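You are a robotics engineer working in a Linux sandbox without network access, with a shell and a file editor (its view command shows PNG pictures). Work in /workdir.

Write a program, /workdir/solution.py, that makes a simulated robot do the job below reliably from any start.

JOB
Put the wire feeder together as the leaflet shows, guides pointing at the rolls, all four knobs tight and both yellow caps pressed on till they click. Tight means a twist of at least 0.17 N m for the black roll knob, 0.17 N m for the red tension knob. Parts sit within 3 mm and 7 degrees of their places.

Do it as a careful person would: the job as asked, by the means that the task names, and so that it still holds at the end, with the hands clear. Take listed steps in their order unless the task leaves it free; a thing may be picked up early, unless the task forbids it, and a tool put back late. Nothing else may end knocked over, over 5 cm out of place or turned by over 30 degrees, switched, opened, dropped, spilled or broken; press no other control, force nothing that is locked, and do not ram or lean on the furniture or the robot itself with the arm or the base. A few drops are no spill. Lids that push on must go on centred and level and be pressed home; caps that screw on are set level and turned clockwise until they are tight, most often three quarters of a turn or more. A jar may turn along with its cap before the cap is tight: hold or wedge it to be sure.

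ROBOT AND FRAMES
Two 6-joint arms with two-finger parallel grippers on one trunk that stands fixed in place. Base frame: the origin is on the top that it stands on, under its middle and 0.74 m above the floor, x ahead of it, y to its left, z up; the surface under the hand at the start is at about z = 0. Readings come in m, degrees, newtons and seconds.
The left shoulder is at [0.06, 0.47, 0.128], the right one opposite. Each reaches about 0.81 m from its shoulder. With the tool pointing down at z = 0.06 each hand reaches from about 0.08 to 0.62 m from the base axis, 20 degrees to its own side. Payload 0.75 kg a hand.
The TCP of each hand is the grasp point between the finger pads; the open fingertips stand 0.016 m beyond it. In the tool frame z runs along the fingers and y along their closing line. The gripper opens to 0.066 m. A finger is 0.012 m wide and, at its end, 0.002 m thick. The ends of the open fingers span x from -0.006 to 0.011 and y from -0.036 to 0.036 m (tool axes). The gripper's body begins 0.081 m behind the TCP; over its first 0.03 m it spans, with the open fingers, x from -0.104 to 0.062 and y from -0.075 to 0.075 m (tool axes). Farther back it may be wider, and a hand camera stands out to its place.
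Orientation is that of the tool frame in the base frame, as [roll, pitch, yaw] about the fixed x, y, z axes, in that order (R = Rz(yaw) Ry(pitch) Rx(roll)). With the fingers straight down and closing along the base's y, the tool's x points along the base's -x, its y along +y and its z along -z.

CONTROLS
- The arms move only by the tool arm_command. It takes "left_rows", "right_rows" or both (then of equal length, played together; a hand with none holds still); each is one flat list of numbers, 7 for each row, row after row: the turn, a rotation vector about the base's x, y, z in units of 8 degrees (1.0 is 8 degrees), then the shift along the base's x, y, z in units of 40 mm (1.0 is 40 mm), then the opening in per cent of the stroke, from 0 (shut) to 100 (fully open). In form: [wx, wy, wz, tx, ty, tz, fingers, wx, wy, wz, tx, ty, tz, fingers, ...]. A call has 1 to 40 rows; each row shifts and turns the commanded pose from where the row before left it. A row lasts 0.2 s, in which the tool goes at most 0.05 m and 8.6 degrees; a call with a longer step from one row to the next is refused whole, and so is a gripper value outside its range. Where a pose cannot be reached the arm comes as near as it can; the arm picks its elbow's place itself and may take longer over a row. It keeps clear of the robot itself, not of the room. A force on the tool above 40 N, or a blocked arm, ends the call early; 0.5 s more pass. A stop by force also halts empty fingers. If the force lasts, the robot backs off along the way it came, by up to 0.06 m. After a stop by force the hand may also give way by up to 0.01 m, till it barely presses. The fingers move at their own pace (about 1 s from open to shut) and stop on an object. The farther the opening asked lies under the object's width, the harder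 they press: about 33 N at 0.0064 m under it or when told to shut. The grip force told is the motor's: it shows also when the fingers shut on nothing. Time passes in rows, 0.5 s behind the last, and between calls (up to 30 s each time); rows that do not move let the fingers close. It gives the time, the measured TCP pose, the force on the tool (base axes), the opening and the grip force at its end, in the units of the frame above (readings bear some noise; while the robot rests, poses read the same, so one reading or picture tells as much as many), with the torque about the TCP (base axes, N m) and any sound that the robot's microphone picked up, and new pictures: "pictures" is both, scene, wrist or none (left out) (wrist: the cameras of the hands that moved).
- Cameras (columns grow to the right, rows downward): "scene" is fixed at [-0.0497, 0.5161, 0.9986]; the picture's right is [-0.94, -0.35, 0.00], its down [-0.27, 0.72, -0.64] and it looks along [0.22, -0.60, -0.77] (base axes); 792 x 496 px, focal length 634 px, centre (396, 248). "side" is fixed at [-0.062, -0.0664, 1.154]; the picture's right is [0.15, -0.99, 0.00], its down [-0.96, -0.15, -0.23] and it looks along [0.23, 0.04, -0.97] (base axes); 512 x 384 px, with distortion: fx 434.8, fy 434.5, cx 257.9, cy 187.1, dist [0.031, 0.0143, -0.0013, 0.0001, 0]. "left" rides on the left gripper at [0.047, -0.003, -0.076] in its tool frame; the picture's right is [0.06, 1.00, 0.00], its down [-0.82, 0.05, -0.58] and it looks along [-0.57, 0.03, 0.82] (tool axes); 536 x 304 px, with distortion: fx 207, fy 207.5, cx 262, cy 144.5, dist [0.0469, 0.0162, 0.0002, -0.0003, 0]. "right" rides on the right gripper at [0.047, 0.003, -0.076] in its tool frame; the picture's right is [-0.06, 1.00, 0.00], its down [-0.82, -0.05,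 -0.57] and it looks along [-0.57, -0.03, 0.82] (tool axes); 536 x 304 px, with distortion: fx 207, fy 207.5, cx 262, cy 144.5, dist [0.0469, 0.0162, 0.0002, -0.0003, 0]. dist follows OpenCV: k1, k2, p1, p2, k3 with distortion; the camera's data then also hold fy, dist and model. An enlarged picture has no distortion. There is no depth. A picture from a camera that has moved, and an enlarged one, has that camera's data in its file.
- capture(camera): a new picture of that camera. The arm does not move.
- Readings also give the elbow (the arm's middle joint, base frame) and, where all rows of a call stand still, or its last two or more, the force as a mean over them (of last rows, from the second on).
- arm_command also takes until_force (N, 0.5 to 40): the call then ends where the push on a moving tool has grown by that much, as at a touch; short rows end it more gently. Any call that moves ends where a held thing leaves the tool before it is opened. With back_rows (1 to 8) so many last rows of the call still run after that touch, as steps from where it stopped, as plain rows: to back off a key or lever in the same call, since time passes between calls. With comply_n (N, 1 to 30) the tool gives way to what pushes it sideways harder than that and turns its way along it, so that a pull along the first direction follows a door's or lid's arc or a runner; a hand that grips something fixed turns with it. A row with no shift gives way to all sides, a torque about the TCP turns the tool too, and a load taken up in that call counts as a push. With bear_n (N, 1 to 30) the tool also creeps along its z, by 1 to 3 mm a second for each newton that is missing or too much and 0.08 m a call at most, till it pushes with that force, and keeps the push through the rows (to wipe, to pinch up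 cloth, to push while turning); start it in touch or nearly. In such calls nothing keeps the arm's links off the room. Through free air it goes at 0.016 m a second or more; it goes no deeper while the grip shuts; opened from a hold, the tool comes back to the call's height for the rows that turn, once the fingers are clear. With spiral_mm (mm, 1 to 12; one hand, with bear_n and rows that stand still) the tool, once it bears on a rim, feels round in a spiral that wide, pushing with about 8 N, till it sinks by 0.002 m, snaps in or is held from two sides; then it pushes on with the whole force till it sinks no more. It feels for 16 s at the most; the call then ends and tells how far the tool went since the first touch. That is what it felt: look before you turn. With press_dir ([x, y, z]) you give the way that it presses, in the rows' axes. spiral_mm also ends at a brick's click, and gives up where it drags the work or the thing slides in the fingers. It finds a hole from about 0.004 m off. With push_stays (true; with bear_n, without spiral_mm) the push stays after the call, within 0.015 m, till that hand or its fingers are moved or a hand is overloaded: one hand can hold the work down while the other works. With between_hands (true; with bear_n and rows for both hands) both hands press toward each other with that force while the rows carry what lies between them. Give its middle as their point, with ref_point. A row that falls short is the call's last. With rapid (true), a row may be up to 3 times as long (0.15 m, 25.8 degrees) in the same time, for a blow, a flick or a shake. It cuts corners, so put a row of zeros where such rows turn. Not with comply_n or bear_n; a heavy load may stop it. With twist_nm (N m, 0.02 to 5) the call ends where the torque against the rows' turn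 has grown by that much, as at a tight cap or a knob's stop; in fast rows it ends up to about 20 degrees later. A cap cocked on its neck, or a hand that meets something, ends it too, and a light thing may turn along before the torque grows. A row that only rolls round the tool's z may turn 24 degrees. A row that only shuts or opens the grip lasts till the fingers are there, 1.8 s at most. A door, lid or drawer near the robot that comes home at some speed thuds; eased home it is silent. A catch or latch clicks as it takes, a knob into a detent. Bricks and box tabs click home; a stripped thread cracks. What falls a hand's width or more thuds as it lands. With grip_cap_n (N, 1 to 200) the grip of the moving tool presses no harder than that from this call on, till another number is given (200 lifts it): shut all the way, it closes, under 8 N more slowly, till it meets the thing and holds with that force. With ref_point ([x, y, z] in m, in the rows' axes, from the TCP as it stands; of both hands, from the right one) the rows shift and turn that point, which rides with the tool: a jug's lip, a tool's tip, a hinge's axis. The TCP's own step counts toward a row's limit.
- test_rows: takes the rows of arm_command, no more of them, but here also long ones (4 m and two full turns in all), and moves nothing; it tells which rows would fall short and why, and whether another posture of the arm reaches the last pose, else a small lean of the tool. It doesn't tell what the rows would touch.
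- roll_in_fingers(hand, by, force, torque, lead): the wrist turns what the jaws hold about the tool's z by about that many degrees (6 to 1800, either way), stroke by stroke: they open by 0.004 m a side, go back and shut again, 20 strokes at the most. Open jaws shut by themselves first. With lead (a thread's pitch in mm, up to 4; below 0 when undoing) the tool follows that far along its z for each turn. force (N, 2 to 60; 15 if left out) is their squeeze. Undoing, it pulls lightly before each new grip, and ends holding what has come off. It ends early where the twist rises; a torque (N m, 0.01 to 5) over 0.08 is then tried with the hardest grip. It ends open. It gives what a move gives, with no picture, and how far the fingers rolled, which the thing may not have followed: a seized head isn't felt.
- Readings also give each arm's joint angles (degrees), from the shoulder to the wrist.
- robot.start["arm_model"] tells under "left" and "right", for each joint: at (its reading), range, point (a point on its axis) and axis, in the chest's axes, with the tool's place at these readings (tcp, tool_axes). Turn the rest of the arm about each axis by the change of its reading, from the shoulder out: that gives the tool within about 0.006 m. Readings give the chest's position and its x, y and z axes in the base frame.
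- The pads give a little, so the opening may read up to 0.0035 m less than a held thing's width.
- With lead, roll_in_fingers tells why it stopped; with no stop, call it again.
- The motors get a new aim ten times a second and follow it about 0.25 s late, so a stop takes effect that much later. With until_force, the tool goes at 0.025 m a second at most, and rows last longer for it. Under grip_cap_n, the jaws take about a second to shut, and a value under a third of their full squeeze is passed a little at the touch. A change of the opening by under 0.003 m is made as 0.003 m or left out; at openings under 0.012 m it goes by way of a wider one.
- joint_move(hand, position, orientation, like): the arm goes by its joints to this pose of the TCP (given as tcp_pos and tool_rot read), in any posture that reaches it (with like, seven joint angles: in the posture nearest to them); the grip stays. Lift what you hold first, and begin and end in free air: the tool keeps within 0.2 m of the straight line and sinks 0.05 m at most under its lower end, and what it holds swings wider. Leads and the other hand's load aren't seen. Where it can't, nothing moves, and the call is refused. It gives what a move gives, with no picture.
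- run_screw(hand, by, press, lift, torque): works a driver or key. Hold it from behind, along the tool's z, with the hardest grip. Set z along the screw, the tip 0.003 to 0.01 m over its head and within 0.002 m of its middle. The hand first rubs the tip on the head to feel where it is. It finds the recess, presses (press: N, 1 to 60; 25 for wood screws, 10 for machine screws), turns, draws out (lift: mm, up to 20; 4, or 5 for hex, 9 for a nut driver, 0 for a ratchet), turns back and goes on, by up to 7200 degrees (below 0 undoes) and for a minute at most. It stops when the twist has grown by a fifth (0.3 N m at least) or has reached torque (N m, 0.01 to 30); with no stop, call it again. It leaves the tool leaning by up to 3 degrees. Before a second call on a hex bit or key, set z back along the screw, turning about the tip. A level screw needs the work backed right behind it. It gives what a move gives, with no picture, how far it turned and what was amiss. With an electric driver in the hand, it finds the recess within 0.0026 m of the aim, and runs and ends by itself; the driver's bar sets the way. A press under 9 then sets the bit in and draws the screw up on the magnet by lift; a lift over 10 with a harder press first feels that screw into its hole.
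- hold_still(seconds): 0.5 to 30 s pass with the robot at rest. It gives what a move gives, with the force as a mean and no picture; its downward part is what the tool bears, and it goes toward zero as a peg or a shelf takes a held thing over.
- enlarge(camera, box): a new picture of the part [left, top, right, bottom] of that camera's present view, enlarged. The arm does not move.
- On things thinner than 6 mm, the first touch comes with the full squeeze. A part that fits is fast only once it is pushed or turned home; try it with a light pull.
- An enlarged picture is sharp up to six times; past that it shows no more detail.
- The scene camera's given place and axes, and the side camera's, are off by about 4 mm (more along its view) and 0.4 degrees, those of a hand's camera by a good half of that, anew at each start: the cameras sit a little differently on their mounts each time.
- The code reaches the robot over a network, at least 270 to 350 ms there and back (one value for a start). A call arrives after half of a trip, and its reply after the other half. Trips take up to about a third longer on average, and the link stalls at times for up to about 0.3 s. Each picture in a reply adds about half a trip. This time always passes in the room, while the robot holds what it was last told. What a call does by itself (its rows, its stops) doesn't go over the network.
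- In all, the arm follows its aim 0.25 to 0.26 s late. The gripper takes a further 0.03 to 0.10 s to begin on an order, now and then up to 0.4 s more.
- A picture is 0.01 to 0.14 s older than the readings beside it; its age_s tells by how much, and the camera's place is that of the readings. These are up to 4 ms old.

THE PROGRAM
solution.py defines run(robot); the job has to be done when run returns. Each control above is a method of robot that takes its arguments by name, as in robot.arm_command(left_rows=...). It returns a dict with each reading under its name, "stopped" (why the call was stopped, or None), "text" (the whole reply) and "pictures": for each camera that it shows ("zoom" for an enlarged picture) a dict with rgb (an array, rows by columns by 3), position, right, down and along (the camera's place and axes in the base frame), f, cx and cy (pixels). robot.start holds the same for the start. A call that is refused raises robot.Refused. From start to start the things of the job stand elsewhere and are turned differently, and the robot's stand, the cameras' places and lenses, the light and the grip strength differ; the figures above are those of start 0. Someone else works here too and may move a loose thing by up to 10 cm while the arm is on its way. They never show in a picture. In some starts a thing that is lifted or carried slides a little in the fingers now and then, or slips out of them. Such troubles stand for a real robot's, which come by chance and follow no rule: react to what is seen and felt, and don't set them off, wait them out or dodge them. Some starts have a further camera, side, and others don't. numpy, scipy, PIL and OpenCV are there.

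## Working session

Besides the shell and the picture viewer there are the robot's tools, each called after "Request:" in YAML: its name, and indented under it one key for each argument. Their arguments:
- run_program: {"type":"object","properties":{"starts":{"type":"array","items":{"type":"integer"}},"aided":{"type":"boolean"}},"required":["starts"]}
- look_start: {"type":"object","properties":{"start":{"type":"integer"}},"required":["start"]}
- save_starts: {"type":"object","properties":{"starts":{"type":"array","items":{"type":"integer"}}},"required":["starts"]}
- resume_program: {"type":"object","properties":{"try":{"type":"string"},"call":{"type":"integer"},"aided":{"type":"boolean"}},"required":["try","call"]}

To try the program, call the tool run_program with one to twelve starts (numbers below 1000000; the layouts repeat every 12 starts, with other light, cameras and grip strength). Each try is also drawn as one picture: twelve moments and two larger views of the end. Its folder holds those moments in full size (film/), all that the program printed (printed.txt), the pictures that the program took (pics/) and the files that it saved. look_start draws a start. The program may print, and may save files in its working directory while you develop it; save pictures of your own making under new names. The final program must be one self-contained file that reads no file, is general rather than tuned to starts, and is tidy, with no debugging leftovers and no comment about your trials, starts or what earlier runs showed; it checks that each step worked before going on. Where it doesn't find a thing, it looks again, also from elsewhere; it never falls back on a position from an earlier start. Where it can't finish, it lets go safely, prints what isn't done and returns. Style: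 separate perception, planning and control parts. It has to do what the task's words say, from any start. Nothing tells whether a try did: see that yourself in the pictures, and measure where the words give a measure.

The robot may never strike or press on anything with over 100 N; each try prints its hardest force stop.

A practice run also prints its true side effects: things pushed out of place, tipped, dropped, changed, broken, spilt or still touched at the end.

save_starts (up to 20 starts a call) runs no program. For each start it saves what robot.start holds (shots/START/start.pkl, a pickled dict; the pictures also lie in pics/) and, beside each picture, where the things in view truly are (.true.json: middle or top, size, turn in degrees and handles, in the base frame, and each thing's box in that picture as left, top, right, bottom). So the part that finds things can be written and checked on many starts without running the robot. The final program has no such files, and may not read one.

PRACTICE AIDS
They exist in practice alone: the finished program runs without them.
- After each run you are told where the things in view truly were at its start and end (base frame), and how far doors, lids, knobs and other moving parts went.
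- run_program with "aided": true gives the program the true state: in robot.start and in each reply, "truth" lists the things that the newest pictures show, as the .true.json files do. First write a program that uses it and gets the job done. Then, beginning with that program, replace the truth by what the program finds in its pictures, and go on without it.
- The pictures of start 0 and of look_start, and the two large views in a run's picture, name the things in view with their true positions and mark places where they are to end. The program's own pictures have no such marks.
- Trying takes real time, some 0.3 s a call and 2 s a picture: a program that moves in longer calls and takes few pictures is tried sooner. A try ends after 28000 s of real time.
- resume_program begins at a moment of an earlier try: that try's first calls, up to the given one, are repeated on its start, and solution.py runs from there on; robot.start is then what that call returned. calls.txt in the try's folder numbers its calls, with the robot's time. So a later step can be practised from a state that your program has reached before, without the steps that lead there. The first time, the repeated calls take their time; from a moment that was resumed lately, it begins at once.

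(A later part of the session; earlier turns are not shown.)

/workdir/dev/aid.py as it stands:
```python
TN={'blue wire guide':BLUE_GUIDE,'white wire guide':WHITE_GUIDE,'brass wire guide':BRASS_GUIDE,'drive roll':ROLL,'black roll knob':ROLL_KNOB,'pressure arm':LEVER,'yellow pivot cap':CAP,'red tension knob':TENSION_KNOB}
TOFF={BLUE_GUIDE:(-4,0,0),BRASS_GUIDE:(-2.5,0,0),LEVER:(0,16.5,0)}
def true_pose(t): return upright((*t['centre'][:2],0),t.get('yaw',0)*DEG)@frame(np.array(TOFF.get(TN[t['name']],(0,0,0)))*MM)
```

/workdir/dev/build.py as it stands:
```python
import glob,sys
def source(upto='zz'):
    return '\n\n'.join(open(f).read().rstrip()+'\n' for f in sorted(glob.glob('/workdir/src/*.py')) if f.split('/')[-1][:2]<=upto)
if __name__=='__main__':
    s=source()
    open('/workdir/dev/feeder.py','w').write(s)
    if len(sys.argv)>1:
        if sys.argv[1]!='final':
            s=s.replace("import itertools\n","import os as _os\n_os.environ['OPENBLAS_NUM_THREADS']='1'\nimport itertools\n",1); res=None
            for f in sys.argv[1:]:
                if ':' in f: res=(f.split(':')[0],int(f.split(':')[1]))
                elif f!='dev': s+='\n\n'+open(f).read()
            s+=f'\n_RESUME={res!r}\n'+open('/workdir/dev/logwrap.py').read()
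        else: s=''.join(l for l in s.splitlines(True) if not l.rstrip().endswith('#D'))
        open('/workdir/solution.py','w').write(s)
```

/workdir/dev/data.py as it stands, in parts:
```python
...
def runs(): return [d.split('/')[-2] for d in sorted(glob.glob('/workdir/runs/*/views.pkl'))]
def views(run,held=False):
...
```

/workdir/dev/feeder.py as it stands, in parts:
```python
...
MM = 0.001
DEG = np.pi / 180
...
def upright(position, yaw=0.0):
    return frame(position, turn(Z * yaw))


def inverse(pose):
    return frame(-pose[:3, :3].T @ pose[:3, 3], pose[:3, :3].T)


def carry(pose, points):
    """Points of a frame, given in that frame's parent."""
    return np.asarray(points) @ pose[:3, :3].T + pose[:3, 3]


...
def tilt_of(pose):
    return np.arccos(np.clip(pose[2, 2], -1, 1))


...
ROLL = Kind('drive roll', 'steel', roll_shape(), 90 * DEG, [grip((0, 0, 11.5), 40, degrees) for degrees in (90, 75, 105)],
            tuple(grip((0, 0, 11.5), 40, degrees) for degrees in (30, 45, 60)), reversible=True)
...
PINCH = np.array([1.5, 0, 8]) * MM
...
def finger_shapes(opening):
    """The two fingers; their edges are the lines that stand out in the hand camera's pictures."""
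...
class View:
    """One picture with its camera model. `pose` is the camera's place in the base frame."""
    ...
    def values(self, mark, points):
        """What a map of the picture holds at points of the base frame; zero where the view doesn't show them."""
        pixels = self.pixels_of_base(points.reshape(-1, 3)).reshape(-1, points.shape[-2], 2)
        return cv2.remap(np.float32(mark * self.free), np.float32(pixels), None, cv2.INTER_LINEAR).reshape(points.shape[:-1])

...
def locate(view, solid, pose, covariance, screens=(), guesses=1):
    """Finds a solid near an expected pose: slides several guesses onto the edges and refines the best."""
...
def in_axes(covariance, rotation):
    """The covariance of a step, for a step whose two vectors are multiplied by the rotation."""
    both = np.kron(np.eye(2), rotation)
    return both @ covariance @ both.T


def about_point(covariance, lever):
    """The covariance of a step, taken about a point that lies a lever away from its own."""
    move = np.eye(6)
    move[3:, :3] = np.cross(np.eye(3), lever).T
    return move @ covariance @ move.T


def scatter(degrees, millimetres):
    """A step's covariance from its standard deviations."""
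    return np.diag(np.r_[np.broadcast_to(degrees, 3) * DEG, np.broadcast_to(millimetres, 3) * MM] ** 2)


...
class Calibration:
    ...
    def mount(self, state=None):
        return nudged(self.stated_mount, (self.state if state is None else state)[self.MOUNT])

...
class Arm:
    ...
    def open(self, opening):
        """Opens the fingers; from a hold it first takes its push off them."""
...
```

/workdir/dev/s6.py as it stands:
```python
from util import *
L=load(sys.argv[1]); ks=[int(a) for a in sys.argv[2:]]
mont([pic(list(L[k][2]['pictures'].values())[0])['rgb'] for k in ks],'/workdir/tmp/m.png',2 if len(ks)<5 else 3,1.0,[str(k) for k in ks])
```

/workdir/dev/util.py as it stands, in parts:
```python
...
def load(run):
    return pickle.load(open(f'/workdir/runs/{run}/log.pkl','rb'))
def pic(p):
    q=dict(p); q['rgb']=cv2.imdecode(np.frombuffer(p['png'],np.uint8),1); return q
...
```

```bash
cd /workdir && cat src/30_fit.py; cat dev/util.py; cat dev/jumps.py dev/slide2.py dev/logwrap.py
```

```text
# =============================================================================
# Perception: pictures, and fitting shapes to their edges
# =============================================================================

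class View:
    """One picture with its camera model. `pose` is the camera's place in the base frame."""

    def __init__(self, picture):
        self.rgb = np.ascontiguousarray(picture['rgb'], np.uint8)
        self.image = cv2.GaussianBlur(self.rgb.astype(np.float32), (0, 0), 0.6)
        self.focal = np.array([picture['f'], picture.get('fy', picture['f'])], float)
        self.centre = np.array([picture['cx'], picture['cy']], float) - 0.5
        self.distortion = np.array(picture.get('dist', np.zeros(5)), float)
        axes = np.column_stack([picture[name] for name in ('right', 'down', 'along')])
        left, _, right = np.linalg.svd(axes)
        self.pose = frame(picture['position'], left @ right)
        self.size = np.array(self.rgb.shape[1::-1])
        self.free = np.ones(self.rgb.shape[:2], bool)

    def pixels(self, points):
        """Pixel places of points given in the camera's frame."""
        depth = np.maximum(points[:, 2], 1e-3)
        x, y = np.clip(points[:, 0] / depth, -3, 3), np.clip(points[:, 1] / depth, -3, 3)
        k1, k2, p1, p2, k3 = self.distortion
        r2 = x * x + y * y
        gain = 1 + r2 * (k1 + r2 * (k2 + r2 * k3))
        bent = np.stack([x * gain + 2 * p1 * x * y + p2 * (r2 + 2 * x * x),
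                         y * gain + p1 * (r2 + 2 * y * y) + 2 * p2 * x * y], axis=1)
        return bent * self.focal + self.centre

    def pixels_of_base(self, points):
        return self.pixels(carry(inverse(self.pose), np.atleast_2d(points)))

    def values(self, mark, points):
        """What a map of the picture holds at points of the base frame; zero where the view doesn't show them."""
        pixels = self.pixels_of_base(points.reshape(-1, 3)).reshape(-1, points.shape[-2], 2)
        return cv2.remap(np.float32(mark * self.free), np.float32(pixels), None, cv2.INTER_LINEAR).reshape(points.shape[:-1])

    def rays(self, pixels):
        """The sight lines through pixels, in the camera's frame."""
        matrix = np.array([[self.focal[0], 0, self.centre[0]], [0, self.focal[1], self.centre[1]], [0, 0, 1]])
        flat = cv2.undistortPoints(np.reshape(pixels, (-1, 1, 2)).astype(float), matrix, self.distortion)[:, 0]
        return np.c_[flat, np.ones(len(flat))]

    def leave_out(self, solid, camera):
        """Marks the pixels that show a solid close by as covered; the camera's pose is given in its frame."""
        columns, rows = np.meshgrid(*(np.arange(1.5, length, 4) for length in self.size))
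        covered = solid.hides(camera[:3, 3], carry(camera, self.rays(np.dstack([columns, rows]))), 1.5 * MM)
        self.free &= cv2.resize(np.float32(covered.reshape(rows.shape)), tuple(self.size)) < 0.4

    def on_level(self, pixels, height):
        """Where the sight lines through pixels meet a level plane, in the base frame."""
        rays = self.rays(pixels) @ self.pose[:3, :3].T
        return self.pose[:3, 3] + rays * ((height - self.pose[2, 3]) / np.minimum(rays[:, 2:], -1e-3))

    def shows(self, pixels, border=2):
        """Which pixel places lie in the picture and aren't covered by the fingers."""
        inside = ((pixels >= border) & (pixels <= self.size - 1 - border)).all(axis=1)
        column, row = np.round(pixels[inside]).astype(int).T
        inside[inside] = self.free[row, column]
        return inside

    @cached_property
    def edge_maps(self):
        """How clear an edge there is at each pixel (0 to 255), for each of eight directions of its normal."""
        by_column = cv2.Sobel(self.image, cv2.CV_32F, 1, 0, scale=0.25)
        by_row = cv2.Sobel(self.image, cv2.CV_32F, 0, 1, scale=0.25)
        cc, cr, rr = ((a * b).sum(axis=2) for a, b in ((by_column, by_column), (by_column, by_row), (by_row, by_row)))
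        floor = cc + rr + (6.0 + 0.1 * self.image.mean(axis=2)) ** 2
        maps = []
        for angle in np.arange(8) * np.pi / 8:
            c, s = float(np.cos(angle)), float(np.sin(angle))
            clear = ((c * c * cc + 2 * c * s * cr + s * s * rr) / floor) ** 3 * self.free
            maps.append(np.uint8(255 * cv2.GaussianBlur(clear, (0, 0), 1.0)))
        return np.array(maps)

    def sample(self, pixels):
        pixels = pixels.astype(np.float32)
        return cv2.remap(self.image, pixels[..., 0], pixels[..., 1], cv2.INTER_LINEAR, borderMode=cv2.BORDER_REPLICATE)


@dataclass
class Fit:
    """A shape's pose in a camera's frame, with how firmly the picture fixes it."""
    pose: np.ndarray
    information: np.ndarray
    support: float
    count: int


class EdgeSet:
    """The visible edge points of a solid at a pose in a view's camera frame."""

    def __init__(self, view, solid, pose, screens=()):
        points, directions, outline = solid.edges_from(inverse(pose)[:3, 3])
        in_camera = carry(pose, points)
        seen = view.shows(view.pixels(in_camera)) & (in_camera[:, 2] > 0.02)
        for other, other_pose, margin in screens:
            back = inverse(other_pose)
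            seen[seen] = ~other.hides(back[:3, 3], carry(back, in_camera[seen]), margin)
        self.view, self.points, self.directions, self.outline = view, points[seen], directions[seen], outline[seen]

    def __len__(self):
        return len(self.points)

    def project(self, pose):
        """Pixel places of the points, and the edges' normals in the picture."""
        pixels = self.view.pixels(carry(pose, self.points))
        along = unit(self.view.pixels(carry(pose, self.points + 1e-4 * self.directions)) - pixels)
        return pixels, along[:, ::-1] * (1, -1)

    def slopes(self, pose, pixels, normals):
        """How each point moves along its normal (pixels) with a small step of the pose."""
        in_camera = carry(pose, self.points)
        by_shift = np.stack([((self.view.pixels(in_camera + 1e-5 * axis) - pixels) * normals).sum(axis=1)
                             for axis in (X, Y, Z)], axis=1) / 1e-5
        return np.c_[np.cross(in_camera - pose[:3, 3], by_shift), by_shift]

    def candidates(self, pixels, normals, reach):
        """Colour edges found along each normal: their offsets (pixels) and strengths (0 to 1)."""
        offsets = np.arange(-reach - 1.5, reach + 1.6, 0.5)
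        line = pixels[:, None] + offsets[:, None] * normals[:, None]
        aside = (normals[:, ::-1] * (1, -1))[:, None]
        colour = sum(self.view.sample(line + k * aside) for k in (-1.2, 0, 1.2)) / 3
        jump = np.linalg.norm(colour[:, 3:] - colour[:, :-3], axis=2)
        level = colour[:, 2:-3].mean(axis=2)
        before, peak, after = jump[:, :-2], jump[:, 1:-1], jump[:, 2:]
        places = offsets[2:-3] + 0.25 + 0.25 * np.clip((before - after) / np.minimum(before - 2 * peak + after, -1e-6), -1, 1)
        contrast = (peak / (4.0 + 0.07 * level)) ** 2
        return places, np.where((peak > before) & (peak >= after), contrast / (1 + contrast), 0.0) ** 2


def slide_onto_edges(view, solid, pose, reach, screens=()):
    """Tries all shifts of the solid's edges across the picture: gives the best one (pixels) and its score."""
    edges = EdgeSet(view, solid, pose, screens)
    if len(edges) < 10:
        return np.zeros(2), 0.0
    pixels, normals = edges.project(pose)
    bins = np.round(np.arctan2(normals[:, 1], normals[:, 0]) * 8 / np.pi).astype(int) % 8
    reach, stride = int(reach), 1 + len(edges) // 200
    votes = np.zeros((2 * reach + 1, 2 * reach + 1), np.int32)
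    for (column, row), direction in zip(np.round(pixels[::stride]).astype(int) - reach, bins[::stride]):
        patch = view.edge_maps[direction, max(row, 0):row + 2 * reach + 1, max(column, 0):column + 2 * reach + 1]
        top, left = max(-row, 0), max(-column, 0)
        votes[top:top + patch.shape[0], left:left + patch.shape[1]] += patch
    row, column = np.unravel_index(votes.argmax(), votes.shape)
    return np.array([column, row]) - reach, votes.max() / 255 / len(bins[::stride])


def match_edges(places, strengths, expected, spread):
    """Softly pairs edge points with the candidates near them: gives offsets to go, and weights."""
    misses = places - expected[:, None]
    odds = strengths * np.exp(-0.5 * (misses / spread) ** 2)
    total = odds.sum(axis=1) + 1e-9
    return (odds * misses).sum(axis=1) / total, total / (total + 0.15)


def refine_pose(view, solid, pose, covariance, reach=5.0, screens=(), prior=None):
    """Moves a solid (pose in the camera's frame) until its edges lie on the picture's edges.

    The covariance is that of a step (see `nudged`) away from the prior pose; reach is how
    many pixels the edges may be off at first.
    """
    prior = pose if prior is None else prior
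    stiffness = np.linalg.inv(covariance)
    for reach, spreads in ((reach, np.geomspace(reach / 2, 1.0, 5)), (3.0, (1.0, 0.8, 0.7, 0.6))):
        edges = EdgeSet(view, solid, pose, screens)
        if len(edges) < 10:
            return Fit(pose, np.zeros((6, 6)), 0.0, len(edges))
        pixels, normals = edges.project(pose)
        places, strengths = edges.candidates(pixels, normals, reach)
        slopes = edges.slopes(pose, pixels, normals)
        from_prior, step = step_between(prior, pose), np.zeros(6)
        for spread in np.repeat(spreads, 2):
            misses, weights = match_edges(places, strengths, slopes @ step, spread)
            pull = slopes.T * (weights / (1.5 * spread) ** 2)
            information = pull @ slopes
            step += np.linalg.solve(information + stiffness, pull @ misses - stiffness @ (from_prior + step))
        pose = nudged(pose, step)
    near = strengths * np.exp(-0.5 * ((places - (slopes @ step)[:, None]) / 0.8) ** 2)
    return Fit(pose, information, float(near.max(axis=1).mean()), len(edges))


def locate(view, solid, pose, covariance, screens=(), guesses=1):
    """Finds a solid near an expected pose: slides several guesses onto the edges and refines the best."""
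    edges = EdgeSet(view, solid, pose, screens)
    if len(edges) < 10:
        return Fit(pose, np.zeros((6, 6)), 0.0, len(edges))
    middle = edges.points.mean(axis=0, keepdims=True)
    pixel = view.pixels(carry(pose, middle))[0]
    moves = np.column_stack([view.pixels(carry(nudged(pose, 1e-5 * step), middle))[0] - pixel for step in np.eye(6)]) / 1e-5
    in_pixels = moves @ covariance @ moves.T + 0.25 * np.eye(2)
    step_per_pixel = covariance @ moves.T @ np.linalg.inv(in_pixels)
    reach = np.clip(3 * np.sqrt(in_pixels.diagonal().max()), 3, 70)
    steps = np.random.default_rng(0).normal(size=(guesses, 6)) @ np.linalg.cholesky(covariance).T
    steps[0] = 0
    slid = []
    for step in steps:
        step = step - step_per_pixel @ moves @ step
        shift, score = slide_onto_edges(view, solid, nudged(pose, step), reach, screens)
        slid.append((score, nudged(pose, step + step_per_pixel @ shift)))
    slid.sort(key=lambda entry: -entry[0])
    starts = [start for _, start in slid[:1 + guesses // 10]] + [pose]
    fits = [refine_pose(view, solid, start, covariance, 6.0, screens, pose) for start in starts]
    return max(fits, key=lambda fit: fit.support * min(1.0, fit.count / (0.7 * len(edges))))


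def in_axes(covariance, rotation):
    """The covariance of a step, for a step whose two vectors are multiplied by the rotation."""
    both = np.kron(np.eye(2), rotation)
    return both @ covariance @ both.T


def about_point(covariance, lever):
    """The covariance of a step, taken about a point that lies a lever away from its own."""
    move = np.eye(6)
    move[3:, :3] = np.cross(np.eye(3), lever).T
    return move @ covariance @ move.T


def scatter(degrees, millimetres):
    """A step's covariance from its standard deviations."""
    return np.diag(np.r_[np.broadcast_to(degrees, 3) * DEG, np.broadcast_to(millimetres, 3) * MM] ** 2)
import pickle, cv2, numpy as np, sys, glob
sys.path.insert(0,'/workdir')
from mont import mont
def load(run):
    return pickle.load(open(f'/workdir/runs/{run}/log.pkl','rb'))
def pic(p):
    q=dict(p); q['rgb']=cv2.imdecode(np.frombuffer(p['png'],np.uint8),1); return q
def shots(L,cams=('right','left','zoom')):
    out=[]
    for i,(n,kw,r) in enumerate(L):
        for c in r['pictures']:
            if c in cams: out.append((i,c,r))
    return out
np.set_printoptions(precision=2,suppress=True,linewidth=200)
def overlay(view,items,scale=2,crop=None,gain=1.0):
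    import feeder as F
    im=np.clip(view.rgb*float(gain),0,255).astype(np.uint8)
    im=cv2.resize(im,None,fx=scale,fy=scale,interpolation=cv2.INTER_CUBIC)
    for it in items:
        solid,pose=it[:2]; col=it[2] if len(it)>2 else (255,0,255)
        e=F.EdgeSet(view,solid,pose,it[3] if len(it)>3 else ())
        if len(e)==0: continue
        px,n=e.project(pose)
        for p in (px+0.5)*scale-0.5: cv2.circle(im,(int(round(p[0]*16)),int(round(p[1]*16))),12,col,-1,cv2.LINE_AA,4)
    if crop is not None:
        l,t,r,b=[int(c*scale) for c in crop]; im=im[max(t,0):b,max(l,0):r]
    return im
from util import *
for run in sorted(glob.glob(f'/workdir/runs/{sys.argv[1]}*')):
    L=load(run.split('/')[-1]); known={}; tcp=None; near=[]
    for i,(n,kw,r) in enumerate(L):
        if 'right_tcp_pos' in r: tcp=np.array(r['right_tcp_pos']); near.append(tcp)
        for t in r.get('truth',[]):
            c=np.array(t['centre']); K=known.setdefault(t['name'],[])
            if any(np.linalg.norm(c-k)<.004 for k in K): continue
            n0=2 if any(w in t['name'] for w in('roll','knob','arm','pivot','leaflet')) else 1
            if len(K)>=n0 and min(np.linalg.norm(c-p) for p in near[-2:])>.06: print(run[-11:],i,r.get('t'),t['name'],c*1000,t.get('tilt'),'tcp',tcp*1000,[k*1000 for k in K[:2]])
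            K.append(c)
"""true slides: change of the held part's true centre and tilt in the tool frame between calls"""
from data import *
N={k.name:n for n,k in TN.items()}
for run in [r for r in runs() if r.startswith(sys.argv[1])]:
    V=pickle.load(open(f'/workdir/runs/{run}/views.pkl','rb')); L=load(run); lay=int(run.split('start')[1])%12
    true_plate=upright((.27,-.22 if lay==7 else -.17,.035),-90*DEG); prev=None; out=[]
    for d in V:
        if not d['held']: prev=None; continue
        T=inverse(d['tool'])@d['plate']@inverse(true_plate)
        c=[(carry(T,t['centre'])/MM,t['tilt']) for t in L[d['call']][2]['truth'] if t['name']==N[d['held'][0]]]
        if not c: continue
        p,tilt=min(c,key=lambda e:np.linalg.norm(e[0])); k=TN[N[d['held'][0]]]
        if prev is None: prev=carry(d['held'][1],k.shape.middle)/MM; first=d['held'][1]
        dt=tilt-tilt_of(d['tool']@first)/DEG
        if np.linalg.norm(p-prev)>3.5 or abs(dt)>5: out.append((d['call'],d['held'][0][:8],np.round(p-prev).astype(int).tolist(),round(dt)))
        prev=p
    print(run,out[:9])

# ---- development wrapper ----
import pickle as _pk, time as _tm, traceback as _tb, cv2 as _cv
class _Log:
    def __init__(s, robot):
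        s._r=robot; s.Refused=robot.Refused; s.log=[]; s._old=[]
        if _RESUME:
            s._old=_pk.load(open(f'/workdir/runs/{_RESUME[0]}/log.pkl','rb'))[:_RESUME[1]+1]; s.start=s._replay('start')
        else: s.start=robot.start; s._add('start',{},robot.start)
    def _replay(s,name):
        e=s._old.pop(0); s.log.append(e); assert e[0]==name,(len(s.log),e[0],name)
        if 'refused' in e[2]: raise s.Refused(e[2]['refused'])
        return {**e[2],'pictures':{c:{**p,'rgb':_cv.imdecode(np.frombuffer(p['png'],np.uint8),1)} for c,p in e[2]['pictures'].items()}}
    def _add(s,name,kw,r):
        q={k:v for k,v in r.items() if k!='pictures'}
        q['pictures']={c:{**{k:v for k,v in p.items() if k!='rgb'},'png':_cv.imencode('.png',p['rgb'])[1].tobytes()} for c,p in r.get('pictures',{}).items()}
        s.log.append((name,kw,q))
    def __getattr__(s,name):
        def g(**kw):
            if s._old: return s._replay(name)
            try: r=getattr(s._r,name)(**kw)
            except s.Refused as e:
                s.log.append((name,kw,{'refused':str(e),'pictures':{}})); raise
            s._add(name,kw,r); return r
        return g
_VIEWS=[]; _take_in=Bench.take_in
def _logged_take_in(self,picture,angles,opening,held=None,**kw):
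    v=_take_in(self,picture,angles,opening,held,**kw); c=self.calibration
    if not kw: _VIEWS.append(dict(call=len(LOG.log)-1,pose=v.pose,tool=c.tool(angles),mount=c.mount(),plate=c.plate(),opening=opening,angles=angles,held=held and (held.kind.name,held.pose),
        fitted=[LEAFLET_STEPS.index(x) for x in self.fitted],leaflets=self.leaflets,state=c.state,first=c.first_plate,loose=[(p.kind.name,p.pose) for p in self.loose]))
    return v
Bench.take_in=_logged_take_in
_run=run
def run(robot):
    global LOG
    L=LOG=_Log(robot); t0=_tm.time(); _cv.setNumThreads(1)
    import sys as _sys
    _so=_sys.stdout; _sys.stdout=open('out.txt','w',buffering=1)
    try: _run(L)
    except Exception: print(_tb.format_exc()); print(_tb.format_exc()[-600:],file=_so)
    finally:
        _sys.stdout.close(); _sys.stdout=_so
        print('real time',round(_tm.time()-t0),'cpu',round(_tm.process_time()),'calls',len(L.log))
        _pk.dump(L.log,open('log.pkl','wb')); _pk.dump(_VIEWS,open('views.pkl','wb'))
```

```bash
cd /workdir/dev && python3 s6.py 034_start159 66 68 75 78 88 91 && cat ../src/35_colour.py && sed -n 1,158p ../src/38_spot.py
```

```text
# =============================================================================
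# Perception: colours, the plate and the leaflets
# =============================================================================

def ramp(value, zero, one):
    return np.clip((value - zero) / (one - zero), 0, 1)


class Colours:
    """A view's colours as seen against the table's own, which takes out light and colour cast."""

    def __init__(self, view):
        self.view = view
        red, green, blue = np.log(view.image + 6).transpose(2, 0, 1)
        tones = np.stack([red - green, blue - green, green], axis=2)
        pixels = view.pixels_of_base(TABLE_GRID)
        column, row = np.round(pixels[view.shows(pixels)]).astype(int).T
        samples = tones[row, column]
        wood = samples[(samples[:, 0] > 0.08) & (samples[:, 1] < -0.2)]
        self.table_tone = np.median(wood, axis=0) if len(wood) > 10 else np.array([0.3, -0.4, 4.6])
        self.redder, self.bluer, self.lighter = (tones - np.float32(self.table_tone)).transpose(2, 0, 1)

    @cached_property
    def marks(self):
        """For each colour's name, how much each pixel has that colour (0 to 1)."""
        redder, bluer, lighter = self.redder, self.bluer, self.lighter
        neutral = ramp(redder, -0.42, -0.3) * ramp(redder, 0.2, 0.08) * ramp(bluer, -0.2, -0.08)
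        grey, dark = neutral * ramp(bluer, 0.07, 0.18), neutral * ramp(lighter, -1.0, -1.4)
        golden = ramp(redder, 0.36, 0.24) * ramp(redder, -0.3, -0.15)
        return {'wood': ramp(np.hypot(redder, bluer), 0.22, 0.12) * ramp(lighter, -1.2, -0.8),
                'teal': ramp(redder, -0.4, -0.6) * ramp(bluer, 0.75, 0.6),
                'paper': ramp(bluer, 0.12, 0.22) * ramp(lighter, 0.0, 0.25),
                'steel': grey,
                'white': grey * ramp(lighter, -0.9, -0.5),
                'black': np.maximum(grey * ramp(lighter, 0.4, 0.0), dark),
                'blue': ramp(bluer, 0.42, 0.58) * ramp(redder, -0.1, -0.2),
                'red': ramp(redder, 0.3, 0.5) * ramp(bluer, -0.5, -0.3),
                'brass': golden * ramp(bluer, -0.1, -0.25),
                'yellow': golden * ramp(bluer, -0.25, -0.5)}


def rectangle_probes(corners):
    """Points inside and just outside a rectangle, and the weight of each (below zero outside)."""
    origin, along, across = corners[0], corners[1] - corners[0], corners[3] - corners[0]
    size = np.linalg.norm([along, across], axis=1)
    spots = np.random.default_rng(0).uniform(-20 * MM, size + 20 * MM, (900, 2))
    depth = np.minimum(spots, size - spots).min(axis=1)
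    keep = (depth < 15 * MM) | (np.arange(len(spots)) % 6 == 0)
    inside = depth[keep] > 0
    return origin + spots[keep] / size @ [along, across], np.where(inside, 1 / inside.sum(), -0.7 / (~inside).sum())


def best_placement(marks, corners, tries):
    """Where a rectangle (x, y, yaw) best covers what is marked in several views, and how well.

    marks: (view, how much each pixel has the rectangle's colour, weight). tries: places to start from.
    """
    probes, weights = rectangle_probes(corners)
    random = np.random.default_rng(0)

    def cover(places, stride):
        x, y, z = probes[::stride].T
        cos, sin = np.cos(places[:, 2:]), np.sin(places[:, 2:])
        points = np.stack(np.broadcast_arrays(places[:, :1] + cos * x - sin * y, places[:, 1:2] + sin * x + cos * y, z), axis=2)
        return sum(weight * stride * view.values(mark - 0.25, points) @ weights[::stride] for view, mark, weight in marks)

    for spread, stride in ((30, 6), (20, 4), (10, 3), (5, 2), (2, 1)):
        best = tries[np.argsort(-cover(tries, stride))[:15]]
        tries = np.r_[best, np.repeat(best, 20, axis=0) + random.normal(size=(20 * len(best), 3)) * spread * MM * (1, 1, 6)]
    scores = cover(tries, 1)
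    x, y, yaw = tries[scores.argmax()]
    return upright((x, y, 0), yaw), scores.max()


def find_plate(views):
    """The plate's rough pose, or None. Its motor tells which way round it stands."""
    marks = [Colours(view).marks for view in views]
    tries = np.random.default_rng(0).uniform((0.0, -0.6, -np.pi), (0.65, 0.3, 0), (3000, 3))
    pose, score = best_placement([(view, mark['teal'], 1.0) for view, mark in zip(views, marks)], PLATE_TOP, tries)

    def motor_seen(pose):
        return sum(view.values(mark['black'] - mark['wood'], carry(pose, MOTOR_TOP)).sum() for view, mark in zip(views, marks))

    pose = max(pose, pose @ upright((0, 15 * MM, 0), np.pi), key=motor_seen)
    return shifted(pose, PLATE_HEIGHT * Z) if score > 0.2 else None


def find_leaflets(views, weights):
    """The poses of the leaflets, which stand on the table facing the robot."""
    marks = [(view, Colours(view).marks['paper'], weight) for view, weight in zip(views, weights)]
    tries = np.random.default_rng(0).uniform((0.33, -0.55, -125 * DEG), (0.65, 0.5, -55 * DEG), (2000, 3))
    found = []
    while len(found) < 2:
        pose, score = best_placement(marks, LEAFLET_FACE, tries)
        print('   leaflet', carry(pose, (0, .0955, 0)) / MM, heading(pose[:3, 0]) / DEG, score)  #D
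        if score < 0.1:
            break
        found.append(pose)
        tries = tries[np.linalg.norm(tries[:, :2] - pose[:2, 3], axis=1) > 0.42]
    return found
# =============================================================================
# Perception: spotting parts by colour and outline
# =============================================================================

def hidden_by(solids, eye, points, margin):
    """Which points lie, seen from the eye, in or behind any of the solids, given as (shape, pose)."""
    hidden = np.zeros(len(points), bool)
    for shape, pose in solids:
        back = inverse(pose)
        hidden[~hidden] = shape.hides(carry(back, eye), carry(back, points[~hidden]), margin)
    return hidden


class Patch:
    """The piece of a view around a place, seen square on: where it has a colour, and where known things cover it."""

    CELL = 1.5 * MM

    def __init__(self, view, mark, middle, radius, level, solids):
        eye, ahead = view.pose[:3, 3], carry(inverse(view.pose), middle)
        self.pose = view.pose @ frame(rotation=turn_onto(Z, unit(ahead)))
        self.distance, self.level, self.half = np.linalg.norm(ahead), level, int(radius / self.CELL) + 6
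        across = np.arange(-self.half, self.half + 1) * self.CELL
        size = (len(across), len(across))
        rays = np.dstack([*np.meshgrid(across, across), np.full(size, self.distance)]).reshape(-1, 3) @ self.pose[:3, :3].T
        pixels = view.pixels_of_base(eye + rays)
        self.near = [(shape, pose) for shape, pose in solids
                     if np.hypot(*carry(inverse(self.pose) @ pose, shape.middle)[:2]) < shape.radius + 2 * radius]

        def open_down_to(height, margin):
            points = eye + rays * (height - eye[2]) / np.minimum(rays[:, 2:], -1e-3)
            return (view.shows(pixels) & ~hidden_by(self.near, eye, points, margin)).reshape(size)

        self.mark = cv2.remap(mark, np.float32(pixels.reshape(*size, 2)), None, cv2.INTER_LINEAR)
        self.shown, self.plain = open_down_to(middle[2], MM), open_down_to(level + 3.5 * MM, 3 * MM)

    def outline(self, kind, pose, whole=False):
        """The cells that a part covers with its colour; the sides of steel parts mirror the table instead."""
        cells = np.zeros_like(self.mark)
        for corners in kind.shape.corners:
            corners = carry(pose, corners)
            if kind.colour == 'steel' and not whole:
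                corners = corners[corners[:, 2] > max(corners[:, 2].mean(), self.level + 4 * MM)]
            seen = carry(inverse(self.pose), corners)
            places = seen[:, :2] / seen[:, 2:] * self.distance / self.CELL + self.half
            if len(places):
                cv2.fillConvexPoly(cells, cv2.convexHull(np.int32(16 * places)), 1.0, shift=4)
        return cells

    def slide(self, kind, pose, reach):
        """Shifts a part at its level to where it covers most of the colour: gives how much, and the pose."""
        reach = int(reach / self.CELL)
        gains = cv2.matchTemplate((self.mark - 0.4) * self.shown, self.outline(kind, pose)[reach:-reach, reach:-reach], cv2.TM_CCORR)
        row, column = np.unravel_index(gains.argmax(), gains.shape)
        shift = self.pose[:3, :2] @ (column - reach, row - reach) * self.CELL
        return gains.max(), shifted(pose, shift - self.pose[:3, 2] * shift[2] / self.pose[2, 2])

    def judge(self, kind, pose):
        """How much of a part shows, and how much more of the colour there is inside its outline than around it."""
        away = cv2.distanceTransform(np.uint8(self.outline(kind, pose, whole=True) == 0), cv2.DIST_L2, 3)
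        inside, around = (self.outline(kind, pose) > 0) & self.shown, (away > 1.2) & (away < 4.2) & self.plain
        return self.shown[away < 2.2].mean(), self.mark[inside].sum() / (inside.sum() + 1) - self.mark[around].sum() / (around.sum() + 1)


@dataclass(eq=False)
class Part:
    """A part and its pose (in the base frame, or in the tool's while it is held), and how well it was seen."""
    kind: Kind
    pose: np.ndarray
    distance: float = np.inf
    share: float = 0.0
    contrast: float = 0.0
    support: float = 0.0

    @property
    def middle(self):
        return carry(self.pose, self.kind.shape.middle)

    @property
    def level(self):
        return carry(self.pose, self.kind.shape.points)[:, 2].min()

    @property
    def likeness(self):
        return self.contrast + self.support - 0.1 * (tilt_of(self.pose) > 0.3)

    @property
    def merit(self):
        """How well it explains its place in a picture; a large part explains more than a small one."""
        return self.likeness + 4 * self.kind.shape.radius

    @property
    def sharpness(self):
        return self.share ** 2 / self.distance


def turned_by_bore(view, part, last_pose):
    """A knob's or cap's pose, end over end if need be: only the dark bore tells one end from the other."""
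    eye, angles = view.pose[:3, 3], np.arange(0, 360, 20)[:, None] * DEG
    poses = (part.pose, part.pose @ turned_about(frame(), part.kind.shape.middle, turn(X * np.pi)))
    bore_shows, bore_hidden = sorted(poses, key=lambda pose: carry(inverse(pose), eye)[2])
    rings = [carry(bore_shows, radius * (np.cos(angles) * X + np.sin(angles) * Y)) for radius in (2 * MM, 6 * MM)]
    end_in_view = unit(carry(inverse(bore_shows), eye))[2] < -0.25 and view.shows(view.pixels_of_base(rings[1])).mean() > 0.8
    if last_pose is not None and not end_in_view:
        return max(poses, key=lambda pose: pose[:3, 2] @ last_pose[:3, 2])
    inner, outer = (np.median(view.values(view.image.sum(axis=2), ring)) for ring in rings)
    return bore_shows if inner < 0.73 * outer else bore_hidden


def match_part(view, mark, kind, place, rests, solids, last_pose=None):
    """The part of a kind that best explains the view near a place on a level top.

    Poses are proposed by the colour and by where the part was last seen; its edges then settle them.
    """
    reach = max(12 * MM, 0.4 * kind.shape.radius)
    patch = Patch(view, mark, place + kind.shape.middle[2] * Z, kind.shape.radius + reach, place[2], solids)
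    tries = [patch.slide(kind, upright(place, yaw) @ rest, reach) for rest in rests
             for yaw in np.arange(0, 2 * np.pi if tilt_of(rest) > 0.3 else kind.period or 0.1, 15.001 * DEG)]
    tries.sort(key=lambda entry: -entry[0])
    found = [Part(kind, tries[0][1], patch.distance, *patch.judge(kind, tries[0][1]))]
    proposals = [] if last_pose is None else [last_pose]
    if found[0].share > 0.35 and found[0].contrast > 0.38:
        proposals += [pose for gain, pose in tries[:6 * len(rests)] if gain >= 0.75 * tries[0][0]]
    to_camera = inverse(view.pose)
    screens = [(shape, to_camera @ pose, MM) for shape, pose in patch.near]
    doubt = in_axes(scatter((0.2, 0.2, 6), (2, 2, 0.5)), to_camera[:3, :3])
    for pose in proposals:
        fit = locate(view, kind.shape, to_camera @ pose, doubt, screens)
        pose = nudged(pose, step_between(pose, view.pose @ fit.pose) * (0, 0, 1, 1, 1, 0))
        found.append(Part(kind, pose, patch.distance, *patch.judge(kind, pose), fit.support))
    global FOUND; FOUND = found  #D
    best = max(found, key=lambda part: part.likeness + 0.3 * part.share)
    if len(rests) > 1 and not kind.period:
        best.pose = turned_by_bore(view, best, last_pose)
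    return best


def spot_parts(view, marks, wanted, solids, plate):
    """Possible parts in the patches of colour that no known solid explains; wanted maps kinds to their rests."""
    eye, found = view.pose[:3, 3], []
    pixels = np.dstack(np.meshgrid(*(np.arange(1.5, length, 4) for length in view.size)))
    tops = view.on_level(pixels, PLATE_HEIGHT + 3.5 * MM)
    on_plate = (np.abs(carry(inverse(plate), tops) - PLATE_TOP.mean(axis=0)) < np.ptp(PLATE_TOP, axis=0) / 2)[:, :2].all(axis=1)
    points = np.where(on_plate[:, None], tops, view.on_level(pixels, 3.5 * MM))
    plain = ~hidden_by(solids, eye, points, 3 * MM) & (np.linalg.norm(points - eye, axis=1) < 0.45)
    plain, on_plate = (cv2.resize(np.float32(flags.reshape(pixels.shape[:2])), tuple(view.size)) > 0.5 for flags in (plain, on_plate))
    for kind, rests in wanted.items():
        blobs = np.uint8((cv2.GaussianBlur(marks[kind.colour], (0, 0), 1.2) > 0.4) & plain & view.free)
        _, _, sizes, middles = cv2.connectedComponentsWithStats(blobs)
        for count, pixel in zip(sizes[1:, cv2.CC_STAT_AREA], middles[1:]):
            level = PLATE_HEIGHT * on_plate[int(pixel[1]), int(pixel[0])]
            middle = view.on_level(pixel, level + kind.shape.middle[2])[0]
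            ahead = carry(inverse(view.pose), middle)
            area = count * ahead[2] ** 3 / np.linalg.norm(ahead) / view.focal.prod()
            on_table = (np.abs(middle - TABLE_GRID.mean(axis=0)) < np.ptp(TABLE_GRID, axis=0) / 2)[:2].all()
            if on_table and 0.2 < area / kind.shape.radius ** 2 < 4.5:
                found.append(match_part(view, marks[kind.colour], kind, np.r_[middle[:2], level], rests, solids))
    return found
```

View /workdir/tmp/m.png

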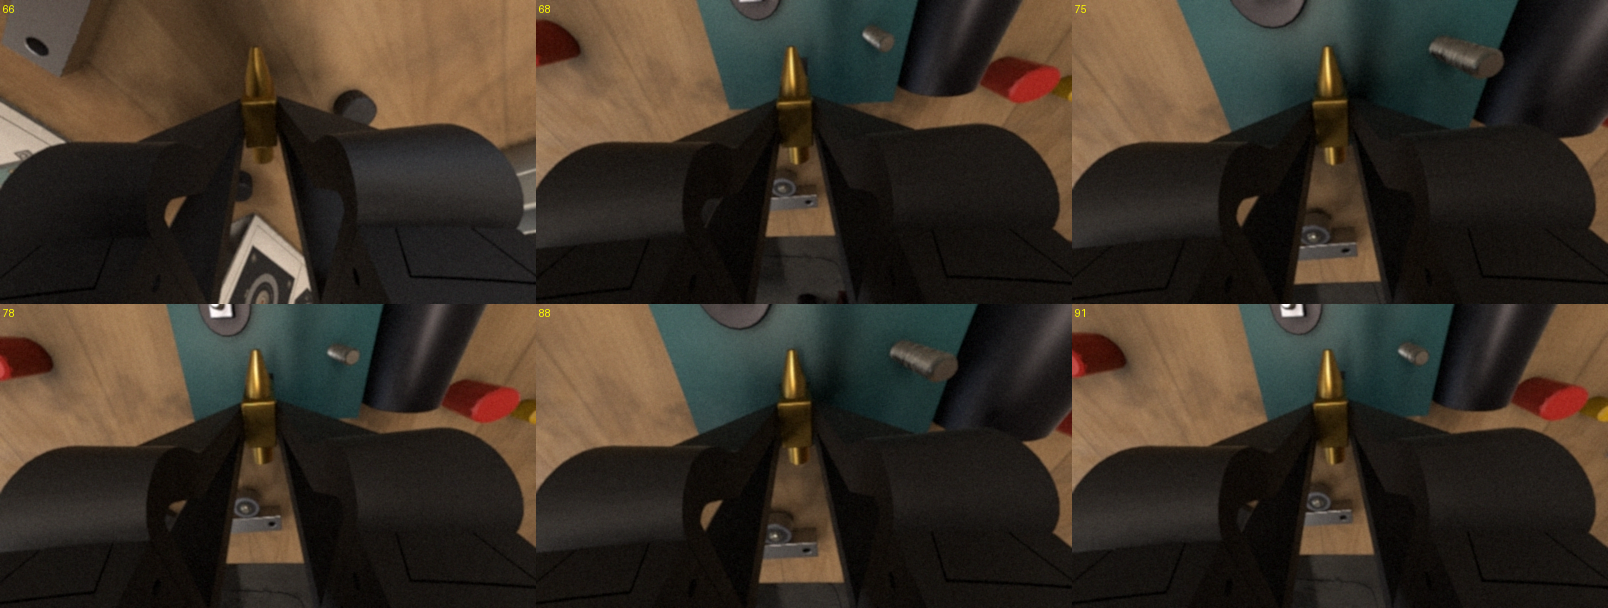

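```bash
cd /workdir/dev && cat data.py; ls ../runs/*/views.pkl | sed 's/.*runs\///; s/_start.*//' | uniq -c; python3 build.py; python3 slide2.py 034; python3 slide2.py 02
```

```text
"""Labelled hand views: for each run, the views without a held part, with the true loose parts in the calibration's frame."""
from util import *
import feeder as F, os
from feeder import *
exec(open('/workdir/dev/aid.py').read())
def runs(): return [d.split('/')[-2] for d in sorted(glob.glob('/workdir/runs/*/views.pkl'))]
def views(run,held=False):
    V=pickle.load(open(f'/workdir/runs/{run}/views.pkl','rb')); L=load(run); lay=int(run.split('start')[1])%12
    true_plate=upright((.27,-.22 if lay==7 else -.17,.035),-90*DEG)
    for d in V:
        if bool(d['held'])!=held or d['call']>=len(L) or 'right' not in L[d['call']][2]['pictures']: continue
        r=L[d['call']][2]; v=View(pic(r['pictures']['right'])); v.leave_out(finger_shapes(d['opening']),d['mount']); v.pose=d['pose']
        v.marks=Colours(v).marks
        T=d['plate']@inverse(true_plate)
        c=Calibration(Chain(L[0][2],'right'),d['mount']); c.begin(d['plate']); b=Bench(c); b.leaflets=V[-1]['leaflets']; b.fitted=[LEAFLET_STEPS[i] for i in d['fitted']]
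        parts=[Part(TN[t['name']],T@true_pose(t)) for t in r['truth'] if t['name'] in TN and t['centre'][2]<.03 and t.get('tilt',0)<20]
        yield d,v,b,parts,r
      3 011
      9 012
     12 013
     12 014
     12 018
     10 019
     10 021
     10 022
      2 024
      6 025
      5 026
      3 028
     12 034
034_start113 []
034_start154 [(67, 'brass gu', [4, 0, 0], 0), (69, 'brass gu', [-2, 0, -4], 0), (228, 'black ro', [-3, 1, -4], 0)]
034_start155 []
034_start156 []
034_start157 []
034_start158 []
034_start159 [(78, 'brass gu', [-1, 0, 4], -1), (582, 'brass gu', [0, 0, 8], 1)]
034_start160 []
034_start162 [(79, 'white gu', [-1, 2, -3], 0), (113, 'drive ro', [1, -1, 0], -8), (115, 'drive ro', [1, 1, -2], 7)]
034_start163 []
034_start164 []
034_start165 []
021_start103 []
021_start108 []
021_start110 []
021_start111 []
021_start112 []
021_start113 [(99, 'drive ro', [1, -3, 2], 0)]
021_start114 [(271, 'black ro', [3, -1, 3], 1)]
021_start115 []
021_start116 []
021_start117 []
022_start108 [(23, 'blue gui', [-2, 0, 4], -2), (71, 'white gu', [0, 1, 4], -2), (579, 'red tens', [1, -1, 0], 176), (613, 'red tens', [0, -2, 0], 176)]
022_start113 [(114, 'drive ro', [2, -2, 3], 0), (635, 'red tens', [3, 1, 1], 0), (637, 'red tens', [-4, 0, -2], 0)]
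022_start118 []
022_start119 []
022_start121 []
022_start122 []
022_start123 []
022_start124 []
022_start126 [(97, 'brass gu', [0, 0, 6], -1), (116, 'drive ro', [0, -1, 1], -8), (152, 'drive ro', [-2, 0, 5], 1), (280, 'black ro', [-2, -1, -3], 0), (282, 'black ro', [4, 0, 5], 0), (471, 'yellow c', [-3, -3, 0], -1)]
022_start127 []
024_start131 [(20, 'blue gui', [-16, -1, 0], 1), (22, 'blue gui', [14, 5, -1], -1), (124, 'blue gui', [-9, -11, 1], -1)]
024_start138 [(232, 'black ro', [2, -1, 3], 0)]
025_start113 [(84, 'brass gu', [4, -9, 0], 0), (135, 'brass gu', [5, 3, 0], -1)]
025_start131 [(62, 'brass gu', [-1, -9, 1], 0), (128, 'brass gu', [-3, 3, -1], 0)]
025_start138 [(82, 'brass gu', [2, 9, 1], 0), (146, 'brass gu', [-10, -4, 3], -1), (195, 'drive ro', [1, -1, 0], -8), (343, 'black ro', [2, 1, 4], 1)]
025_start68 [(67, 'white gu', [-8, 4, -1], 1), (117, 'white gu', [0, -6, 1], -1)]
025_start73 [(105, 'drive ro', [5, 9, 0], 0), (151, 'drive ro', [-10, -2, -1], 1)]
025_start9 [(77, 'brass gu', [6, 9, 1], 1), (136, 'brass gu', [-5, -8, 3], 0), (190, 'brass gu', [5, -2, -1], 0), (568, 'yellow c', [4, -4, -1], 1), (570, 'yellow c', [0, 5, -3], 0), (606, 'yellow c', [-2, 1, -5], 5), (659, 'yellow c', [3, 1, -3], 0)]
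026_start19 [(100, 'drive ro', [7, -5, 0], 0), (104, 'drive ro', [1, 0, -2], 21), (106, 'drive ro', [1, 4, 3], -12)]
026_start26 [(100, 'drive ro', [-7, -6, -1], 1), (115, 'drive ro', [8, -7, 0], -1), (117, 'drive ro', [-14, 1, -2], 0), (145, 'drive ro', [4, -2, 1], -1), (389, 'pressure', [1, 0, -3], 6), (392, 'pressure', [-1, 0, 0], -6), (396, 'pressure', [0, 0, 0], -6)]
026_start68 [(64, 'white gu', [-8, 5, 2], 0), (116, 'white gu', [-1, -5, 1], -1), (330, 'black ro', [3, -1, -3], 1)]
026_start73 [(48, 'white gu', [-1, -1, 4], -1), (101, 'drive ro', [1, 9, 0], 0), (107, 'drive ro', [-8, -5, 1], -2)]
026_start9 [(77, 'brass gu', [6, 7, 1], 0), (121, 'drive ro', [-4, 5, 0], 0), (123, 'drive ro', [11, 2, -1], -1), (129, 'drive ro', [-9, 2, -1], -4), (515, 'yellow c', [4, 0, -1], -1)]
028_start143 []
028_start146 []
028_start152 [(92, 'brass gu', [0, 1, 6], 1), (269, 'black ro', [1, 0, 1], -6)]
```

```bash
cd /workdir/dev && cat aid.py | head -30; cat > h1.py <<'EOF'
"""holds: cache for the see_held benchmark"""
from data import *
N={k.name:n for n,k in TN.items()}
H=[]
for run in [r for r in runs() if r[:3] in ('014','018','019','021','022','028','034')]:
    V=pickle.load(open(f'/workdir/runs/{run}/views.pkl','rb')); L=load(run); lay=int(run.split('start')[1])%12
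    true_plate=upright((.27,-.22 if lay==7 else -.17,.035),-90*DEG); cur=None
    for d in V:
        if not d['held'] or d['call']>=len(L) or 'right' not in L[d['call']][2]['pictures']: cur=None; continue
        r=L[d['call']][2]
        T=inverse(d['tool'])@d['plate']@inverse(true_plate)
        c=[(carry(T,t['centre']),t['tilt'],t['yaw']) for t in r.get('truth',[]) if t['name']==N[d['held'][0]]]
        if cur is None: cur=dict(run=run,kind=d['held'][0],pose=d['held'][1],views=[]); H.append(cur)
        tr=min(c,key=lambda e:np.linalg.norm(e[0])) if c else None
        onplate=(np.abs(carry(inverse(d['plate']),d['tool'][:3,3])[:2])<(.11,.06)).all()
        cur['views'].append(dict(call=d['call'],pic=r['pictures']['right'],mount=d['mount'],opening=d['opening'],truth=tr,onplate=onplate,tool=d['tool']))
print(len(H),sum(len(h['views']) for h in H))
pickle.dump(H,open('/workdir/tmp/holds.pkl','wb'))
EOF
python3 h1.py; ls -la ../tmp/holds.pkl; df -h /workdir | tail -1; free -g
```

```text
TN={'blue wire guide':BLUE_GUIDE,'white wire guide':WHITE_GUIDE,'brass wire guide':BRASS_GUIDE,'drive roll':ROLL,'black roll knob':ROLL_KNOB,'pressure arm':LEVER,'yellow pivot cap':CAP,'red tension knob':TENSION_KNOB}
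TOFF={BLUE_GUIDE:(-4,0,0),BRASS_GUIDE:(-2.5,0,0),LEVER:(0,16.5,0)}
def true_pose(t): return upright((*t['centre'][:2],0),t.get('yaw',0)*DEG)@frame(np.array(TOFF.get(TN[t['name']],(0,0,0)))*MM)
1159 3005
-rw-r--r-- 1 agent agent 634229319 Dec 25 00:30 ../tmp/holds.pkl
/dev/vda        252G  9.6G   72G  12% /
               total        used        free      shared  buff/cache   available
Mem:               3           0           0           0           2           3
Swap:              0           0           0
```

```bash
cd /workdir/dev && python3 - <<'EOF'
import pickle,os
H=pickle.load(open('/workdir/tmp/holds.pkl','rb'))
for k in set(h['kind'] for h in H):
    pickle.dump([h for h in H if h['kind']==k],open(f'/workdir/tmp/holds_{k[:3]}.pkl','wb'))
os.remove('/workdir/tmp/holds.pkl')
EOF
cat > h2.py <<'EOF'
"""h2.py variant kinds: error of the held pose against the truth"""
from data import *
import time
cv2.setNumThreads(1)
K={k.name:k for k in TN.values()}
def base(view,mount,opening,kind,pose,first,sig=(2,.3,2)):
    yaw = 0.01 if not kind.period else 3 if kind is ROLL else 0.4
    doubt = about_point(scatter((0.4, 4, yaw), sig), pose[:3, 3] - PINCH)
    fit = locate(view, kind.shape, inverse(mount) @ pose, in_axes(doubt, mount[:3, :3].T), [(finger_shapes(opening), inverse(mount), 0.3 * MM)], 30)
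    return mount@fit.pose,fit.support
exec(open('h2v.py').read())
for var in sys.argv[1].split(','):
  for k in sys.argv[2].split(','):
    H=pickle.load(open(f'/workdir/tmp/holds_{k}.pkl','rb')); E=[];bad=[];t0=time.time()
    for h in H:
        kind,pose=K[h['kind']],h['pose']
        for i,v in enumerate(h['views']):
            pose,s=globals()[var](View(pic(v['pic'])),v['mount'],v['opening'],kind,pose,i==0)
            if v['truth'] and v['onplate'] and v['truth'][1]<30:
                e=np.r_[(carry(pose,kind.shape.middle)-v['truth'][0])/MM,tilt_of(v['tool']@pose)/DEG-v['truth'][1]]; E.append(e); bad.append((h['run'][:3]+h['run'][9:],v['call'],e))
    E=np.array(E); m=np.median(E,0); D=np.abs(E-m); d=np.linalg.norm((E-m)[:,:3],axis=1)
    print(var,k,len(E),'median',m,'mad',np.median(D,0),'p95',np.percentile(D,95,axis=0),'>2',(d>2).sum(),'>3',(d>3).sum(),'>4',(d>4).sum(),'tilt>3',(D[:,3]>3).sum(),round(time.time()-t0),'s')
    print('    ',[(b[0],b[1],np.round(b[2]).astype(int).tolist()) for b,x in zip(bad,d) if x>3.3][:12],flush=True)
EOF
touch h2v.py
export OMP_NUM_THREADS=1 OPENBLAS_NUM_THREADS=1
(python3 h2.py base bra,blu,whi,yel > ../tmp/a.txt &  python3 h2.py base dri,bla,red,pre > ../tmp/b.txt; wait); cat ../tmp/a.txt ../tmp/b.txt
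```

```text
base bra 139 median [-0.9  0.1  1.2  0.1] mad [0.5 0.3 0.5 0.5] p95 [1.7 0.7 1.5 1.9] >2 9 >3 6 >4 5 tilt>3 3 43 s
     [('01429', 145, [-4, -1, 4, -2]), ('034159', 75, [-6, 0, 8, 4]), ('034159', 88, [-5, 0, 6, 1]), ('034159', 91, [-7, 0, 10, 0]), ('034159', 95, [-7, 1, 9, -6])]
base blu 139 median [-0.6  0.2  0.8  0. ] mad [0.4 0.3 0.4 0.6] p95 [1.  0.7 1.4 1.5] >2 2 >3 1 >4 0 tilt>3 0 50 s
     []
base whi 137 median [-0.2 -0.   0.3 -0.2] mad [0.3 0.3 0.2 0.4] p95 [0.7 0.6 0.9 1.6] >2 0 >3 0 >4 0 tilt>3 0 36 s
     []
base yel 123 median [-0.7  0.   0.9  0.2] mad [0.3 0.3 0.6 0.6] p95 [0.9 0.9 1.5 1.1] >2 4 >3 0 >4 0 tilt>3 0 49 s
     []
base dri 267 median [-0.5  0.1  0.   0.3] mad [0.3 0.2 0.3 0.5] p95 [0.8 0.6 0.8 6.1] >2 1 >3 0 >4 0 tilt>3 29 65 s
     []
base bla 260 median [-0.6 -0.   0.7  0.3] mad [0.3 0.2 0.3 0.5] p95 [0.9 0.6 0.9 1.2] >2 0 >3 0 >4 0 tilt>3 0 74 s
     []
base red 234 median [-0.6 -0.1  0.3  0.3] mad [0.3 0.2 0.3 0.2] p95 [0.9 0.8 1.  1. ] >2 4 >3 1 >4 1 tilt>3 1 52 s
     [('01842', 496, [3, 0, -3, 6])]
base pre 266 median [-0.8 -0.1  0.9  0.3] mad [0.4 0.3 0.3 0.5] p95 [0.9 0.7 0.8 1. ] >2 1 >3 0 >4 0 tilt>3 0 50 s
     []
```

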